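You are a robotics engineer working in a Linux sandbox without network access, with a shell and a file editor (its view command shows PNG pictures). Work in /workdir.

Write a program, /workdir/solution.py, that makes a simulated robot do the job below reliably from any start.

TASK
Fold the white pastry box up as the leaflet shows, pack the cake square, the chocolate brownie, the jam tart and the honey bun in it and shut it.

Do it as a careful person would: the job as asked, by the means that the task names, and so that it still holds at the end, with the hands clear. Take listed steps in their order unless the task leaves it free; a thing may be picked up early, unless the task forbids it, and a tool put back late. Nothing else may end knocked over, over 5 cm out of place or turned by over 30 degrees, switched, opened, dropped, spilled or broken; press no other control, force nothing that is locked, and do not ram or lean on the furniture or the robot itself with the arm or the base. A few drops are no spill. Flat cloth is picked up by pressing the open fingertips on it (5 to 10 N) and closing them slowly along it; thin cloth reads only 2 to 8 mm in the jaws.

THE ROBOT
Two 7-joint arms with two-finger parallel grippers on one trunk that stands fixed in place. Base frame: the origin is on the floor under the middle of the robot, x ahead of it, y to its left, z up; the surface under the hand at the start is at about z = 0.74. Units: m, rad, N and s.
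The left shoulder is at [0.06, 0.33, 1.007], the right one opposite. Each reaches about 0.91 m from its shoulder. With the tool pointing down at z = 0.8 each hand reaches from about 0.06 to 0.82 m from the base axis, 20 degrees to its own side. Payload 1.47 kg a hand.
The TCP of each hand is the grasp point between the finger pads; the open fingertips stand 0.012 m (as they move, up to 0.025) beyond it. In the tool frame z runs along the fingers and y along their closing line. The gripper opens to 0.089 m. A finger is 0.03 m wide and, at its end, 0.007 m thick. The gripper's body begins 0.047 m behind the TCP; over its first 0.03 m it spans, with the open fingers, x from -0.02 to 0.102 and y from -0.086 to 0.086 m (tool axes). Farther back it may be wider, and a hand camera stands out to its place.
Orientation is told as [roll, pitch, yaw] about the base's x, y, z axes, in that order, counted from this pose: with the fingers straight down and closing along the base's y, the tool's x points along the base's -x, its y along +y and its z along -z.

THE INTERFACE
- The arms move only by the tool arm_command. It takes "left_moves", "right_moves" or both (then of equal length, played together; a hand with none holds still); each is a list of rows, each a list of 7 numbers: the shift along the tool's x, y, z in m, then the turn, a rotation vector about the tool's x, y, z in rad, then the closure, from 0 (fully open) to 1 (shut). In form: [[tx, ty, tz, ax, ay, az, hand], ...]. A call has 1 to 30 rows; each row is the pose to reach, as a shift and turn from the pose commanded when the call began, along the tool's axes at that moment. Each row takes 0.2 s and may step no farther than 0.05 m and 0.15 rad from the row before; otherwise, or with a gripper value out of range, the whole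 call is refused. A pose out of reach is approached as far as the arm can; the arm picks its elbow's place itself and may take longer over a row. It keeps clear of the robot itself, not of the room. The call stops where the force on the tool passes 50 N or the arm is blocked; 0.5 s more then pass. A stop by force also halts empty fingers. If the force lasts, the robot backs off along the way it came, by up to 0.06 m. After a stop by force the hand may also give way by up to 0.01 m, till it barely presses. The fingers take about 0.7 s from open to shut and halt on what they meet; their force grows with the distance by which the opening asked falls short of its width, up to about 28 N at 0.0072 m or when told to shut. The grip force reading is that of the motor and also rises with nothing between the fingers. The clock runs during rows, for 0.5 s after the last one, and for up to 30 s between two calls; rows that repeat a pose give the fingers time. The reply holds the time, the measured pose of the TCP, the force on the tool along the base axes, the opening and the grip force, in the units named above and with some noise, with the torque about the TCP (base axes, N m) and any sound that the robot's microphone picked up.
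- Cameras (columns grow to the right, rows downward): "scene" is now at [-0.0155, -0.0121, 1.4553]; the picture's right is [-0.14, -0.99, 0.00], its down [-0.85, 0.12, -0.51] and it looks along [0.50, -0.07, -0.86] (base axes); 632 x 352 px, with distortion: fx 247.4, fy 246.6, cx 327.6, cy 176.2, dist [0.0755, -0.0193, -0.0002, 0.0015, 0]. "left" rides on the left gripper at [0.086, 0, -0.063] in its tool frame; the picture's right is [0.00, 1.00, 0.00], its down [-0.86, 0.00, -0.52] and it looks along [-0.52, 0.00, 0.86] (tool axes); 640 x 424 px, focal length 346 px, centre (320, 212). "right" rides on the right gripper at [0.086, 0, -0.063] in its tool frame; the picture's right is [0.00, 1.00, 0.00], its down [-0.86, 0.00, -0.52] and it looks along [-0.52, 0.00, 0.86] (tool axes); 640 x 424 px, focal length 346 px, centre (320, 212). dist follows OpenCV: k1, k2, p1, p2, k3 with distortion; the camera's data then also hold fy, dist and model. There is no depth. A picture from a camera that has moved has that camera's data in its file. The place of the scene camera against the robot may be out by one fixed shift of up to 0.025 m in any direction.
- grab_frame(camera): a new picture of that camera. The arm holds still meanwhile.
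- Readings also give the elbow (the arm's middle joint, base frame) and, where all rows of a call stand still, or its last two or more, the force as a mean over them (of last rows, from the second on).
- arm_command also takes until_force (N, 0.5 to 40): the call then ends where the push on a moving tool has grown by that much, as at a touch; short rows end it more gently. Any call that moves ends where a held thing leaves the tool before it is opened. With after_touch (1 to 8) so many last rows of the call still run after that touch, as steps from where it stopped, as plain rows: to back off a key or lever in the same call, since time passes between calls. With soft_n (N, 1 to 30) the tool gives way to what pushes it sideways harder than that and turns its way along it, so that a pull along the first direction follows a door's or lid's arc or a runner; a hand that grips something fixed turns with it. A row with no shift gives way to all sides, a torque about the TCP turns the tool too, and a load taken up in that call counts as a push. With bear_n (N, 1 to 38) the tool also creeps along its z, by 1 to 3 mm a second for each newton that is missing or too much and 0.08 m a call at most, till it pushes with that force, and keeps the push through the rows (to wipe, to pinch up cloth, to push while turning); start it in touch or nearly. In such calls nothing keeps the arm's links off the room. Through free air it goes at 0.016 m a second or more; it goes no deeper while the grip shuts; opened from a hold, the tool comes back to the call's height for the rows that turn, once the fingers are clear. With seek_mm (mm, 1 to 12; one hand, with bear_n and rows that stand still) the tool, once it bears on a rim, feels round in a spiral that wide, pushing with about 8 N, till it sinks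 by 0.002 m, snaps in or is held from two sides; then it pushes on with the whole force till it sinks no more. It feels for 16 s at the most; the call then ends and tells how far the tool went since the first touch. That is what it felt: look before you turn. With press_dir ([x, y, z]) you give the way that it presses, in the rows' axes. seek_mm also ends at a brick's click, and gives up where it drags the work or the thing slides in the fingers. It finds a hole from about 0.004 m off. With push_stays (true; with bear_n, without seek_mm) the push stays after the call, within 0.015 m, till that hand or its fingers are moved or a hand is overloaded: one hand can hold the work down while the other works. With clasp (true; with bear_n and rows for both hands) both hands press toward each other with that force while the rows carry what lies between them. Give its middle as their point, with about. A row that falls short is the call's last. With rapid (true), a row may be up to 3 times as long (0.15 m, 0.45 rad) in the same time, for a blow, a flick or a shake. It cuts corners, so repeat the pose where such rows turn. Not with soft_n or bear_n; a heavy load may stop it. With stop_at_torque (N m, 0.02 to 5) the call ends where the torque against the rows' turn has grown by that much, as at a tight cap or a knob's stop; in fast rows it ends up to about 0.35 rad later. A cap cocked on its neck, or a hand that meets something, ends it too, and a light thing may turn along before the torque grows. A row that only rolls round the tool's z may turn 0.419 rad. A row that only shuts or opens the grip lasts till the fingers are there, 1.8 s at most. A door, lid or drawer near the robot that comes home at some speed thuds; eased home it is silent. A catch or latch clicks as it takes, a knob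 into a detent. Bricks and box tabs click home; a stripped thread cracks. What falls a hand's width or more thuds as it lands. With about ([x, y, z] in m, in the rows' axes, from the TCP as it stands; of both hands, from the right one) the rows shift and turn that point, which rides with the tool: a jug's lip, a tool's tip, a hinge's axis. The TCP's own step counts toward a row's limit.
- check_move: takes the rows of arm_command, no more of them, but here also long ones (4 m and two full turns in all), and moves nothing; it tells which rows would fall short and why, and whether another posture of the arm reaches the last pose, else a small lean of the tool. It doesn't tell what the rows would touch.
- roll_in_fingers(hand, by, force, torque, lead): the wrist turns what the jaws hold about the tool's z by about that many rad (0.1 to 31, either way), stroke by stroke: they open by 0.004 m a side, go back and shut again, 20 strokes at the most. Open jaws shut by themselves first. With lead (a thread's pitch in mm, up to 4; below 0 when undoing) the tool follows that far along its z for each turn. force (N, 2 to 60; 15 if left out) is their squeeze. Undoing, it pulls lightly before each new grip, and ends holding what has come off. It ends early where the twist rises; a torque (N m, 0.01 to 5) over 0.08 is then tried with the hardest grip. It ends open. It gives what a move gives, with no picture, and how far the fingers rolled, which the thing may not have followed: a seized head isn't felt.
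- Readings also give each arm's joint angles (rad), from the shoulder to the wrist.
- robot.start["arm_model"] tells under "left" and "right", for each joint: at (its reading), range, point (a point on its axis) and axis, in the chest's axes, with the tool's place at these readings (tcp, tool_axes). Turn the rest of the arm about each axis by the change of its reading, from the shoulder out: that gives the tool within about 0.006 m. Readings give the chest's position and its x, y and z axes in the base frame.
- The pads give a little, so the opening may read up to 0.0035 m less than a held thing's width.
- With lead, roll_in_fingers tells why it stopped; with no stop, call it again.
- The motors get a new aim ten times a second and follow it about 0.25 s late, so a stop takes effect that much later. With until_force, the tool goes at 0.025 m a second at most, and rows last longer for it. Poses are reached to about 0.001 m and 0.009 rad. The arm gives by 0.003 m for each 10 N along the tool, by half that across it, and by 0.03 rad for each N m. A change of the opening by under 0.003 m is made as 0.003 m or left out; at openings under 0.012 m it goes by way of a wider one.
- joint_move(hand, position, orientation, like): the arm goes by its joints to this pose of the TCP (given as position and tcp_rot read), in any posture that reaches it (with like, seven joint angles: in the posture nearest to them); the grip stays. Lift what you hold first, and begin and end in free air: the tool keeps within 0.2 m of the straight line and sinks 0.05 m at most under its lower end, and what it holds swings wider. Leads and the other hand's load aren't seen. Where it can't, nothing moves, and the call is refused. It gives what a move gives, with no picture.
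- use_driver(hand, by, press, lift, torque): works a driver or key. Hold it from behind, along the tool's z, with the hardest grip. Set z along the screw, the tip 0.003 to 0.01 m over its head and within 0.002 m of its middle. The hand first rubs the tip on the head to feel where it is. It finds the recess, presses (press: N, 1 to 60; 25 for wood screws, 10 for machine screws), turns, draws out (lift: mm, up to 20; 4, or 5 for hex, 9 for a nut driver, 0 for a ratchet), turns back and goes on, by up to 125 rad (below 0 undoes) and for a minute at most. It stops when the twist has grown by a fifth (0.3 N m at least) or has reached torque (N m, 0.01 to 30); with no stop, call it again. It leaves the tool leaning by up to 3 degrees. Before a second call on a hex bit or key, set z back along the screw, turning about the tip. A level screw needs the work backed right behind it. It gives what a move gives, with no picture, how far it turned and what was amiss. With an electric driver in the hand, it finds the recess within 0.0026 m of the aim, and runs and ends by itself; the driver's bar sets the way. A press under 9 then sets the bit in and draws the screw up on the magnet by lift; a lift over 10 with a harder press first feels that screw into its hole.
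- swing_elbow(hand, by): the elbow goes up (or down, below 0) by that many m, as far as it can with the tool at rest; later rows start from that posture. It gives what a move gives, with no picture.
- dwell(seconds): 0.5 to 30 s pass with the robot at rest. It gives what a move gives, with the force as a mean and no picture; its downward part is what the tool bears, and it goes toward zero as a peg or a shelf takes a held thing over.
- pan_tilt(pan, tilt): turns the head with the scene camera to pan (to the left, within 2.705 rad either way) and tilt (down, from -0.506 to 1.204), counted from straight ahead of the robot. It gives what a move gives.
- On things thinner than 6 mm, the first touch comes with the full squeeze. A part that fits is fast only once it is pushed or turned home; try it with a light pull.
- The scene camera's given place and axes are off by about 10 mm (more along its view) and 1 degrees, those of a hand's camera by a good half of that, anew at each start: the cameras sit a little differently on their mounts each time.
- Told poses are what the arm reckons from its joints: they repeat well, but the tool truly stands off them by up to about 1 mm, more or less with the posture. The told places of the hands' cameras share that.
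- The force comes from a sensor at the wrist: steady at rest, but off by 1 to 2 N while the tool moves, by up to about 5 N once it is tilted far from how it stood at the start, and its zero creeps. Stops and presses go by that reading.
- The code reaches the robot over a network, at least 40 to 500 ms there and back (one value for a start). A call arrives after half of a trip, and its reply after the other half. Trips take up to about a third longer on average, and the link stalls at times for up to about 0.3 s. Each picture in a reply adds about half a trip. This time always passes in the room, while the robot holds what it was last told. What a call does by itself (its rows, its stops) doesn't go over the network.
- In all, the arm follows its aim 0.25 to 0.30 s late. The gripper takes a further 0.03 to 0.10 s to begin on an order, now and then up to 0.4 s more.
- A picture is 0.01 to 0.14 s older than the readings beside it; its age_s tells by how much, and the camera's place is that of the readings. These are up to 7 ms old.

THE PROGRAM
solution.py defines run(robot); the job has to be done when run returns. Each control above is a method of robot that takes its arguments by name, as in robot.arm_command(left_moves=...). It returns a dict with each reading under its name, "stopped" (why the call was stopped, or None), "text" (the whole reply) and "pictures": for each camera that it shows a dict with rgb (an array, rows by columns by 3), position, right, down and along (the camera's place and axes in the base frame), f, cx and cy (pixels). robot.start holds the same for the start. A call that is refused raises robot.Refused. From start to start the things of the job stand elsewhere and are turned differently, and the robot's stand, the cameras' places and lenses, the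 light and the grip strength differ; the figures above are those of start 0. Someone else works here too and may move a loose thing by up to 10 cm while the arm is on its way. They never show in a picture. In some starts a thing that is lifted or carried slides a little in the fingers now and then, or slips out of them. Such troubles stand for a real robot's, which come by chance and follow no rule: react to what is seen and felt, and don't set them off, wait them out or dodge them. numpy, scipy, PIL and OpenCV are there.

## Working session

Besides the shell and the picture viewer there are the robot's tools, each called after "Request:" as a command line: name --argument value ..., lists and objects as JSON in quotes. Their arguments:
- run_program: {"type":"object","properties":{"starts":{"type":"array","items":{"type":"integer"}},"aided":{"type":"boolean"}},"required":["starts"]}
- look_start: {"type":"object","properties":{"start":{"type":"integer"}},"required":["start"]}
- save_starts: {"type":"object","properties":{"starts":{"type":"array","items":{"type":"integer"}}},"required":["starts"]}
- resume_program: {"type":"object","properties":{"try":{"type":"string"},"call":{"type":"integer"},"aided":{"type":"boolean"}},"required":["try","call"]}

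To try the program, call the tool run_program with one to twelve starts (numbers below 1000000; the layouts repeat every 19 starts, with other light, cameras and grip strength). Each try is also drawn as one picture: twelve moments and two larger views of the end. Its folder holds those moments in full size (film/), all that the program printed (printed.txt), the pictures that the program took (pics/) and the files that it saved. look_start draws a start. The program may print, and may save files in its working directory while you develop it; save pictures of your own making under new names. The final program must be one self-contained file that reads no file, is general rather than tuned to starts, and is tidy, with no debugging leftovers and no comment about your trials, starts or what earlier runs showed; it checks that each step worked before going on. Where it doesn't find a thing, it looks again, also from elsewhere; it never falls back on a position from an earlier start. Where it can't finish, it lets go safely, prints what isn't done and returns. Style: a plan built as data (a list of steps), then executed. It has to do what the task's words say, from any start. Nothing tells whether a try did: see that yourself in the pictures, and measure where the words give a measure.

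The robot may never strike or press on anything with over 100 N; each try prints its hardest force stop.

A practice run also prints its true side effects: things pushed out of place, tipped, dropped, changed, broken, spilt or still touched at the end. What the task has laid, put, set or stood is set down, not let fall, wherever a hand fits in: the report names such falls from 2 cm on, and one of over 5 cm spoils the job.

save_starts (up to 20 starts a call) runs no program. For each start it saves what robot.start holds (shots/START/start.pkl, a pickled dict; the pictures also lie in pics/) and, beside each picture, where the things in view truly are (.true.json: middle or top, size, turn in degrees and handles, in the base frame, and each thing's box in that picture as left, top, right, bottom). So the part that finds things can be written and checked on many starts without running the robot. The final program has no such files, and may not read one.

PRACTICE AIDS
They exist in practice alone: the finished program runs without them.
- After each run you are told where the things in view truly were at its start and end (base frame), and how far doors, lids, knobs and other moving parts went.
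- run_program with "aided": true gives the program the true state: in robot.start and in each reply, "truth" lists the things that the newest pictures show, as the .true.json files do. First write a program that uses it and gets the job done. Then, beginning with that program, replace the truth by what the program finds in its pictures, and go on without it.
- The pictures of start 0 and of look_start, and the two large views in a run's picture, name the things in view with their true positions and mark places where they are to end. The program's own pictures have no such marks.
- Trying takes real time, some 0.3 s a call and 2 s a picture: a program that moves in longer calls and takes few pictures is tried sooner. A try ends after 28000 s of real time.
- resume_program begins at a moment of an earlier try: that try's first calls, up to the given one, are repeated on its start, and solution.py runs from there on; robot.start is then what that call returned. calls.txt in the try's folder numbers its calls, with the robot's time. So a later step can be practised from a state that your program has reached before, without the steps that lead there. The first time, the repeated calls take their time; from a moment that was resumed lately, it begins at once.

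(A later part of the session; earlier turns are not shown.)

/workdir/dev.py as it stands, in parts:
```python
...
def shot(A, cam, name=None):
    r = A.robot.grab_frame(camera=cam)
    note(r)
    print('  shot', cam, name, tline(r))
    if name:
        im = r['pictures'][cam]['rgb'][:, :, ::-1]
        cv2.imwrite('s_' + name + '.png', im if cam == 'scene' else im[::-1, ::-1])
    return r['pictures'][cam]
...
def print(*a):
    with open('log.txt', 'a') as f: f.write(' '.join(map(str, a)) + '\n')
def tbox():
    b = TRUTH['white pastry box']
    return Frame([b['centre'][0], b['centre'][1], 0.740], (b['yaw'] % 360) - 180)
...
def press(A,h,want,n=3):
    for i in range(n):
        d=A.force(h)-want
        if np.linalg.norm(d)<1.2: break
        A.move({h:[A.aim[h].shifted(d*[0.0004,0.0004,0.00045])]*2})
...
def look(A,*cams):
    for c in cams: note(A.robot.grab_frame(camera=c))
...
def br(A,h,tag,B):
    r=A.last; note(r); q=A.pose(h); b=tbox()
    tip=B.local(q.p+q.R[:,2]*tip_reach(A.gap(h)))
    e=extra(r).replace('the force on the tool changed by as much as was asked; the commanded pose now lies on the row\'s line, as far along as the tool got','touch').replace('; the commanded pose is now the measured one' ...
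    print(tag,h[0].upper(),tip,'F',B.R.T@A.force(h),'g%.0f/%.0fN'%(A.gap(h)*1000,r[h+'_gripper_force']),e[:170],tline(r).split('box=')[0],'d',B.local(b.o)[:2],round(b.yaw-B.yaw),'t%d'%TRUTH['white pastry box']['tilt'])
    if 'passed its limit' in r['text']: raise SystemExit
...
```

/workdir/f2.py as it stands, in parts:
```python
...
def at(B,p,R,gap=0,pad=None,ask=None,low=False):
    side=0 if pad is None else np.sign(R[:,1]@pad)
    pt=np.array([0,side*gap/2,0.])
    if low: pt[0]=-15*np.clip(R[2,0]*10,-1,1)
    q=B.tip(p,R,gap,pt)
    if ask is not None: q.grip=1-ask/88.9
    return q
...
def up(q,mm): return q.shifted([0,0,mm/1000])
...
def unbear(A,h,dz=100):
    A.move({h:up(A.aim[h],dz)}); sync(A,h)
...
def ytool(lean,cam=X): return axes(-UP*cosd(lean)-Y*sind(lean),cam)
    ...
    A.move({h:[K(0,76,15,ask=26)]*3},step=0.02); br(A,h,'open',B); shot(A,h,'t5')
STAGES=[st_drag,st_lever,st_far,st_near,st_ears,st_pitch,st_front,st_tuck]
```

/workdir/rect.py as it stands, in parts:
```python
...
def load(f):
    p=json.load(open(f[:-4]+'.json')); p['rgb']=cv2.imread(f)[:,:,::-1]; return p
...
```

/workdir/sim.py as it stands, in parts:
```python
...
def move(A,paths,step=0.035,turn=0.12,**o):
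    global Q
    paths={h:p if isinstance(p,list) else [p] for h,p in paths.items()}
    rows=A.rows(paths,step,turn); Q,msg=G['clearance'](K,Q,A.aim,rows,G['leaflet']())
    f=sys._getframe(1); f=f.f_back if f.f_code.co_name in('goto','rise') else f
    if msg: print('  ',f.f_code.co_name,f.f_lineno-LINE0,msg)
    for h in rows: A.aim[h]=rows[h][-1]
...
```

Request:
resume_program --try "041_start17" --call 63 --aided true

```text
start 17: the program ran to its end; ended at 190 s after 20 calls; force stops 0; side effects: bake box right back ear is still touched; bake box left back ear is still touched; picture: runs/043_start17/film.png
truly, at the start (base frame, m): white pastry box middle [0.383, -0.165, 0.741], turned -176.0 degrees; cake square middle [0.535, 0.1, 0.752], turned 143.0 degrees; white pastry box inside top [0.383, -0.167, 0.743], turned -176.0 degrees; chocolate brownie middle [0.423, 0.258, 0.751], turned 101.0 degrees; jam tart middle [0.279, 0.058, 0.75], turned 169.0 degrees; honey bun middle [0.369, 0.143, 0.752], turned 29.0 degrees; box leaflet middle [0.647, -0.187, 0.873], turned -85.0 degrees; white pastry box back wall middle [0.39, -0.276, 0.741], turned to -0.0 degrees (shut 90.0, open 0.0); white pastry box left back ear middle [0.496, -0.269, 0.741], turned to 0.0 degrees (shut 90.0, open 0.0); white pastry box left side middle [0.489, -0.158, 0.741], turned to 0.0 degrees (shut 90.0, open 0.0); white pastry box right back ear middle [0.285, -0.282, 0.741], turned to 0.0 degrees (shut 90.0, open 0.0); white pastry box lid middle [0.397, -0.382, 0.741], turned to 0.0 degrees (shut 90.0, open 0.0); white pastry box left lid wing middle [0.493, -0.379, 0.741], turned to 0.0 degrees (shut 90.0, open 0.0); white pastry box right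 side middle [0.277, -0.172, 0.741], turned to 0.0 degrees (shut 90.0, open 0.0); white pastry box front wall middle [0.376, -0.054, 0.741], turned to -0.0 degrees (shut 90.0, open 0.0); white pastry box left front ear middle [0.482, -0.046, 0.741], turned to -0.0 degrees (shut 90.0, open 0.0)
truly, at the end (base frame, m): white pastry box middle [0.325, -0.173, 0.741], turned 179.0 degrees; white pastry box inside top [0.325, -0.174, 0.743], turned 179.0 degrees; chocolate brownie middle [0.423, 0.258, 0.751], turned 101.0 degrees; jam tart middle [0.279, 0.058, 0.75], turned 169.0 degrees; honey bun middle [0.369, 0.143, 0.752], turned 29.0 degrees; white pastry box inner wall middle [0.327, -0.093, 0.769], turned to 108.8 degrees (shut 90.0, open 0.0); white pastry box wall top middle [0.327, -0.089, 0.792], turned to 69.6 degrees (shut 90.0, open 0.0); white pastry box front wall middle [0.327, -0.086, 0.766], turned to 89.8 degrees (shut 90.0, open 0.0); white pastry box back wall middle [0.323, -0.284, 0.743], turned to 3.4 degrees (shut 90.0, open 0.0); white pastry box left front ear middle [0.379, -0.09, 0.765], turned to 89.6 degrees (shut 90.0, open 0.0); white pastry box right back ear middle [0.27, -0.253, 0.765], turned to 93.5 degrees (shut 90.0, open 0.0); white pastry box left back ear middle [0.377, -0.256, 0.765], turned to 91.3 degrees (shut 90.0, open 0.0); white pastry box right side middle [0.245, -0.171, 0.766], turned to 91.8 degrees (shut 90.0, open 0.0); white pastry box left side middle [0.406, -0.174, 0.766], turned to 91.8 degrees (shut 90.0, open 0.0); white pastry box lid middle [0.321, -0.39, 0.747], turned to -1.8 degrees (shut 90.0, open 0.0); white pastry box right lid wing middle [0.225, -0.391, 0.747], turned to 0.1 degrees (shut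 90.0, open 0.0)
truly, parts that move: white pastry box back wall turns from 90 (shut) to 0 (open) degrees: -0 at the start, -0 to 3.5 on the way, 3.4 at the end; white pastry box left back ear turns from 90 (shut) to 0 (open) degrees: 0 at the start, 0 to 91.3 on the way, 91.3 at the end; white pastry box left side turns from 90 (shut) to 0 (open) degrees: 0 at the start, 0 to 92 on the way, 91.8 at the end; white pastry box right back ear turns from 90 (shut) to 0 (open) degrees: 0 at the start, 0 to 94.6 on the way, 93.5 at the end; white pastry box lid turns from 90 (shut) to 0 (open) degrees: 0 at the start, -1.8 to 0 on the way, -1.8 at the end; white pastry box left lid wing turns from 90 (shut) to 0 (open) degrees: 0 at the start, 0 to 1.3 on the way, 1.3 at the end; white pastry box right side turns from 90 (shut) to 0 (open) degrees: 0 at the start, 0 to 92 on the way, 91.8 at the end; white pastry box front wall turns from 90 (shut) to 0 (open) degrees: -0 at the start, -0 to 90.5 on the way, 89.8 at the end
```

```bash
cd /workdir && W=300 ./lg;  ./mont 43 3 0.7 't?'
```

```text
/workdir/runs/043_start17
== st_tuck after call 63
braced R [  0.6 -81.5  41.6] F [-0.6  0.4  7.3] g57/2N  Ls=90 Rs=92 Lfe=90 Rfe=91 Rbe=93 fw=44 wt=48 iw=1 bw=3  d [1. 0.] 0 t0
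bear R [  1.7 -81.6  38.4] F [ 0.3 -0.1 10.3] g59/2N  Ls=92 Rs=92 Lfe=90 Rfe=91 Rbe=92 fw=44 wt=48 iw=1 bw=3  d [1. 0.] 0 t0
up L [ 0.4 68.4 76.6] F [-0.4  3.5  1.8] g74/2N  Ls=92 Rs=92 Lfe=90 Rfe=91 Rbe=92 fw=90 wt=48 iw=1 bw=4  d [0. 0.] 0 t0
225 L [ 1.2 69.2 26.1] F [ 1.4 -0.4  4.6] g34/1N  Ls=92 Rs=92 Lfe=91 Rfe=91 Rbe=94 fw=90 wt=98 iw=35 bw=3  d [ 0. -2.] 0 t0
245 L [ 0.6 74.7 19.2] F [ 1.2 -0.2  5.7] g22/24N  Ls=92 Rs=92 Lfe=90 Rfe=90 Rbe=94 fw=90 wt=96 iw=62 bw=3  d [ 0. -2.] 0 t0
+12 L [ 1.  75.9 20.5] F [ 1.3 -2.3  6.7] g20/24N  Ls=92 Rs=92 Lfe=90 Rfe=90 Rbe=94 fw=89 wt=94 iw=66 bw=3  d [ 0. -2.] 0 t0
-6 L [ 0.9 76.4 22.7] F [-1.8  2.3 11.3] g21/24N  Ls=92 Rs=92 Lfe=90 Rfe=90 Rbe=94 fw=90 wt=88 iw=73 bw=3  d [ 0. -2.] 0 t0
+8 L [ 1.1 77.6 22.3] F [ 0.  -2.3 11.2] g16/24N  Ls=92 Rs=92 Lfe=90 Rfe=90 Rbe=94 fw=89 wt=81 iw=86 bw=3  d [ 0. -2.] 0 t0
down L [ 1.1 80.2 22.2] F [-2.9  3.5 17.6] g10/24N  Ls=92 Rs=92 Lfe=90 Rfe=90 Rbe=93 fw=90 wt=69 iw=109 bw=3  d [ 0. -2.] 0 t0
open L [ 0.3 77.4 14. ] F [ 0.5  0.  -0.1] g26/0N  Ls=92 Rs=92 Lfe=90 Rfe=90 Rbe=94 fw=90 wt=70 iw=109 bw=3  d [ 0.1 -3. ] 0 t0
== end 83
```

View /workdir/v/a.png

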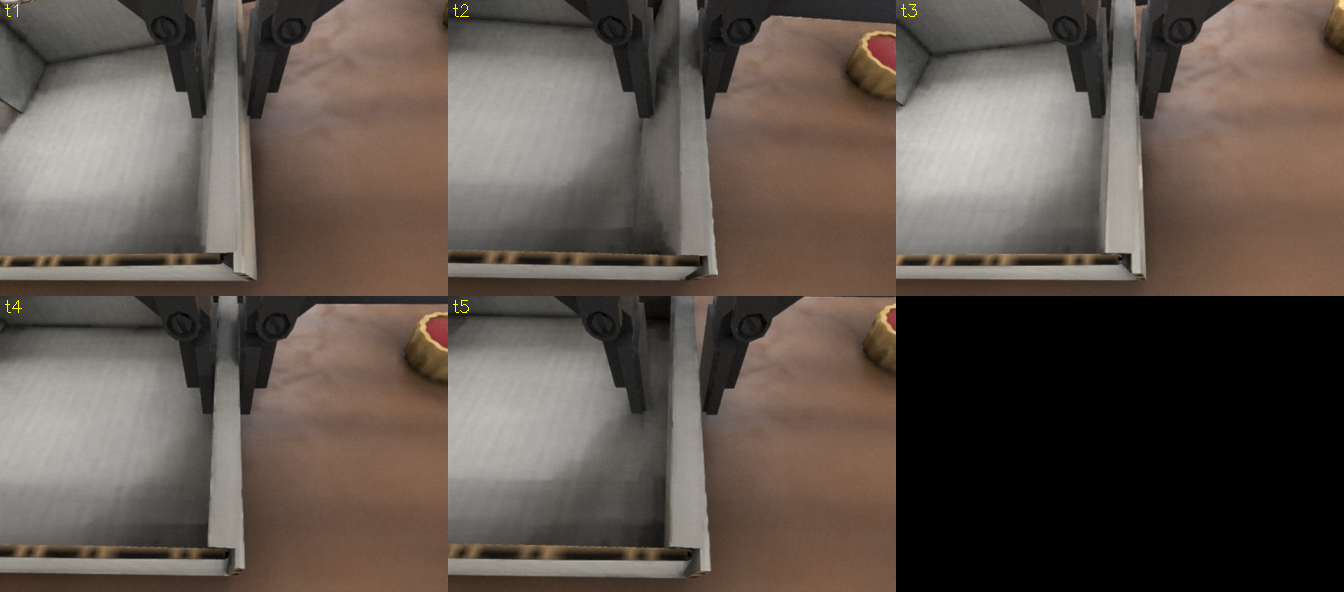

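```bash
cd /workdir
python3 - <<'E'
s=open('f2.py').read()
j=s.index('STAGES=')
new='''def st_seat(A):
    look(A,'left'); B=tbox(); h='left'
    K=lambda lean,y,z=11,ask=0: at(B,[0,y,z],ytool(lean),10,None,ask)
    A.move({h:[K(0,83,ask=20),K(0,83),K(0,83),K(0,83)]},step=0.02); br(A,h,'shut',B)
    A.move({h:[K(-8,83),K(-8,83)]},step=0.02); br(A,h,'-8',B)
    A.move({h:[K(0,83),K(4,83),K(-8,83),K(-8,83)]},step=0.02); br(A,h,'-8',B)
    A.move({h:[K(0,83,ask=26)]*3+[K(0,83,75,26),K(0,82,75),K(0,82,75),K(0,82,75),K(0,82,60)]},step=0.03); br(A,h,'over',B)
    A.move({h:[A.aim[h]]*8},bear_n=25); br(A,h,'press',B); shot(A,h,'t1')
    A.move({h:up(A.aim[h],80)}); unbear(A,'right'); br(A,h,'free',B); shot(A,h,'t2'); shot(A,'right','t3')
'''
s=s[:j]+new+s[j:]
s=s.replace('st_front,st_tuck]','st_front,st_tuck,st_seat]')
open('f2.py','w').write(s)
E
AT=83 ./mk seat seat f2.py
```

```text
(no output)
```

Request:
resume_program --try "043_start17" --call 83 --aided true

```text
start 17: the program ran to its end; ended at 206 s after 11 calls; force stops 0; side effects: none; picture: runs/044_start17/film.png
truly, at the start (base frame, m): white pastry box middle [0.383, -0.165, 0.741], turned -176.0 degrees; cake square middle [0.535, 0.1, 0.752], turned 143.0 degrees; white pastry box inside top [0.383, -0.167, 0.743], turned -176.0 degrees; chocolate brownie middle [0.423, 0.258, 0.751], turned 101.0 degrees; jam tart middle [0.279, 0.058, 0.75], turned 169.0 degrees; honey bun middle [0.369, 0.143, 0.752], turned 29.0 degrees; box leaflet middle [0.647, -0.187, 0.873], turned -85.0 degrees; white pastry box back wall middle [0.39, -0.276, 0.741], turned to -0.0 degrees (shut 90.0, open 0.0); white pastry box left back ear middle [0.496, -0.269, 0.741], turned to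 0.0 degrees (shut 90.0, open 0.0); white pastry box left side middle [0.489, -0.158, 0.741], turned to 0.0 degrees (shut 90.0, open 0.0); white pastry box right back ear middle [0.285, -0.282, 0.741], turned to 0.0 degrees (shut 90.0, open 0.0); white pastry box lid middle [0.397, -0.382, 0.741], turned to 0.0 degrees (shut 90.0, open 0.0); white pastry box left lid wing middle [0.493, -0.379, 0.741], turned to 0.0 degrees (shut 90.0, open 0.0); white pastry box right side middle [0.277, -0.172, 0.741], turned to 0.0 degrees (shut 90.0, open 0.0); white pastry box front wall middle [0.376, -0.054, 0.741], turned to -0.0 degrees (shut 90.0, open 0.0); white pastry box left front ear middle [0.482, -0.046, 0.741], turned to -0.0 degrees (shut 90.0, open 0.0)
truly, at the end (base frame, m): white pastry box middle [0.328, -0.176, 0.741], turned 179.0 degrees; cake square middle [0.535, 0.1, 0.752], turned 143.0 degrees; white pastry box inside top [0.328, -0.177, 0.743], turned 179.0 degrees; chocolate brownie middle [0.423, 0.258, 0.751], turned 101.0 degrees; jam tart middle [0.279, 0.058, 0.75], turned 169.0 degrees; honey bun middle [0.369, 0.143, 0.752], turned 29.0 degrees; white pastry box wall top middle [0.329, -0.092, 0.791], turned to 87.9 degrees (shut 90.0, open 0.0); white pastry box inner wall middle [0.329, -0.096, 0.767], turned to 91.2 degrees (shut 90.0, open 0.0); white pastry box front wall middle [0.329, -0.089, 0.766], turned to 89.4 degrees (shut 90.0, open 0.0); white pastry box right back ear middle [0.272, -0.257, 0.766], turned to 92.8 degrees (shut 90.0, open 0.0); white pastry box left back ear middle [0.381, -0.259, 0.766], turned to 91.4 degrees (shut 90.0, open 0.0); white pastry box left front ear middle [0.382, -0.093, 0.767], turned to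 89.6 degrees (shut 90.0, open 0.0); white pastry box back wall middle [0.326, -0.287, 0.743], turned to 3.4 degrees (shut 90.0, open 0.0); white pastry box right side middle [0.246, -0.174, 0.766], turned to 89.0 degrees (shut 90.0, open 0.0); white pastry box left side middle [0.41, -0.177, 0.766], turned to 89.0 degrees (shut 90.0, open 0.0); white pastry box lid middle [0.324, -0.393, 0.747], turned to -1.8 degrees (shut 90.0, open 0.0)
truly, parts that move: white pastry box back wall turns from 90 (shut) to 0 (open) degrees: -0 at the start, -0 to 3.5 on the way, 3.4 at the end; white pastry box left back ear turns from 90 (shut) to 0 (open) degrees: 0 at the start, 0 to 91.4 on the way, 91.4 at the end; white pastry box left side turns from 90 (shut) to 0 (open) degrees: 0 at the start, 0 to 92 on the way, 89 at the end; white pastry box right back ear turns from 90 (shut) to 0 (open) degrees: 0 at the start, 0 to 98 on the way, 92.8 at the end; white pastry box lid turns from 90 (shut) to 0 (open) degrees: 0 at the start, -1.8 to 0 on the way, -1.8 at the end; white pastry box left lid wing turns from 90 (shut) to 0 (open) degrees: 0 at the start, 0 to 1.3 on the way, 1.3 at the end; white pastry box right side turns from 90 (shut) to 0 (open) degrees: 0 at the start, 0 to 92 on the way, 89 at the end; white pastry box front wall turns from 90 (shut) to 0 (open) degrees: -0 at the start, -0 to 90.7 on the way, 89.4 at the end
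```

```bash
cd /workdir && W=300 ./lg;  ./mont 44 3 0.7 't?'
```

```text
/workdir/runs/044_start17
== st_seat after call 83
shut L [-0.1 83.2 11.2] F [-0.6  1.2  0.2] g9/24N  Ls=92 Rs=92 Lfe=90 Rfe=90 Rbe=93 fw=90 wt=70 iw=110 bw=3  d [-0.  1.] 0 t0
-8 L [ 1.3 80.2 15.4] F [0.2 2.6 5.9] g12/23N  Ls=92 Rs=92 Lfe=90 Rfe=90 Rbe=98 fw=90 wt=77 iw=104 bw=3  d [ 1.1 -3. ] 0 t2
-8 L [ 1.2 81.1 15.4] F [-0.8  4.5  6.5] g12/24N heard: click, click Ls=92 Rs=92 Lfe=90 Rfe=90 Rbe=96 fw=90 wt=80 iw=101 bw=3  d [ 2. -2.] 0 t2
over L [-0.2 81.6 60.6] F [0.3 0.  0.1] g0/20N  Ls=92 Rs=92 Lfe=90 Rfe=90 Rbe=96 fw=90 wt=80 iw=99 bw=3  d [ 2. -2.] 0 t1
press L [-0.1 80.9 51.8] F [-6.8  9.5 24.3] g0/18N  Ls=92 Rs=92 Lfe=91 Rfe=91 Rbe=96 fw=91 wt=88 iw=91 bw=3  d [ 2. -2.] 0 t0
free L [ -0.3  81.8 119.7] F [-0.3 -0.   0. ] g0/20N  Ls=89 Rs=89 Lfe=90 Rfe=90 Rbe=93 fw=89 wt=88 iw=91 bw=3  d [ 3.1 -2.9] 0 t0
== end 94
```

```bash
cd /workdir
cp f2.py f2_044.py
python3 - <<'E'
import json,glob,numpy as np
S={}
for s in range(19):
    T={x['name']:x for f in glob.glob(f'shots/{s}/pics/*.true.json') for x in json.load(open(f))['things']}
    for k,x in T.items():
        if 'box ' not in k or 'leaflet' in k: S.setdefault(k,[]).append((s,x))
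for k,v in S.items():
    print(k,len(v),sorted({tuple(x.get('size',[])) for s,x in v})[:4],'y',min(x['centre'][1] for s,x in v),max(x['centre'][1] for s,x in v),'x',min(x['centre'][0] for s,x in v))
print(S['cake square'][0])
E
```

```text
white pastry box 19 [(0.163, 0.173, 0.003)] y -0.308 -0.004 x 0.318
cake square 19 [(0.045, 0.045, 0.024)] y -0.026 0.241 x 0.323
chocolate brownie 19 [(0.048, 0.042, 0.022)] y 0.001 0.287 x 0.312
jam tart 19 [(0.05, 0.05, 0.021)] y -0.049 0.335 x 0.279
honey bun 19 [(0.051, 0.051, 0.024)] y -0.048 0.304 x 0.244
t-shirt leaflet 9 [(0.42, 0.193, 0.265)] y 0.25 0.4 x 0.689
box leaflet 13 [(0.42, 0.193, 0.265)] y -0.354 -0.089 x 0.599
folded yellow t-shirt 12 [(0.18, 0.199, 0.02)] y 0.351 0.501 x 0.36
folded pink t-shirt 6 [(0.18, 0.199, 0.02)] y 0.407 0.506 x 0.366
(0, {'name': 'cake square', 'centre': [0.487, -0.026, 0.752], 'size': [0.045, 0.045, 0.024], 'yaw': -127.0, 'tilt': 0, 'foot_top_z': [0.74, 0.764], 'box': [127, 62, 203, 138]})
```

View /workdir/v/all0.png

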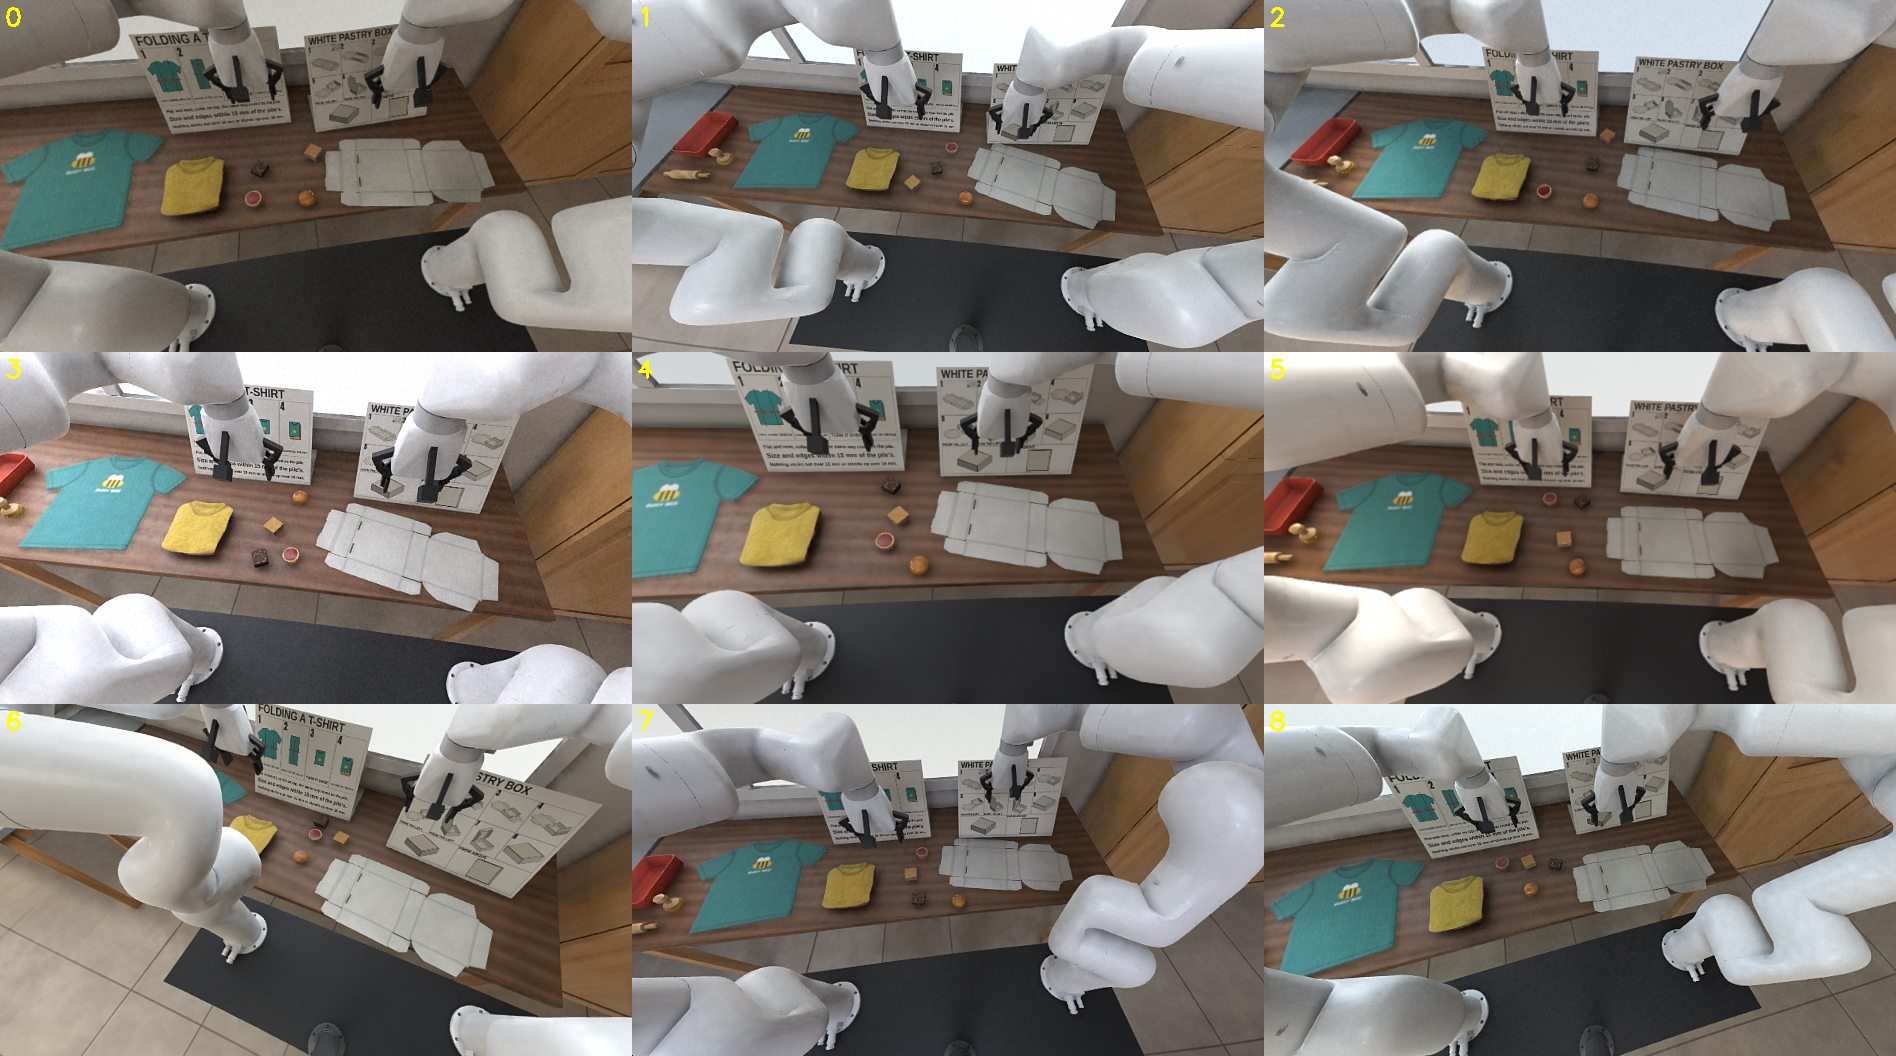

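```bash
cd /workdir && ls && wc -l *.py
```

```text
__pycache__
dev.py
e1.py
e2.py
e3.py
e4.py
e5.py
e6.py
e7.py
f1.py
f2.py
f2_044.py
geom.py
kin.py
lay.py
lg
lib.py
main.py
mk
mont
pics
rect.py
runs
shots
sim.py
solution.py
start0
v
  104 dev.py
   27 e1.py
   25 e2.py
   21 e3.py
   19 e4.py
   17 e5.py
   22 e6.py
   10 e7.py
   62 f1.py
  196 f2.py
  196 f2_044.py
   59 geom.py
   33 kin.py
   11 lay.py
  118 lib.py
    9 main.py
   17 rect.py
   29 sim.py
  487 solution.py
 1462 total
```

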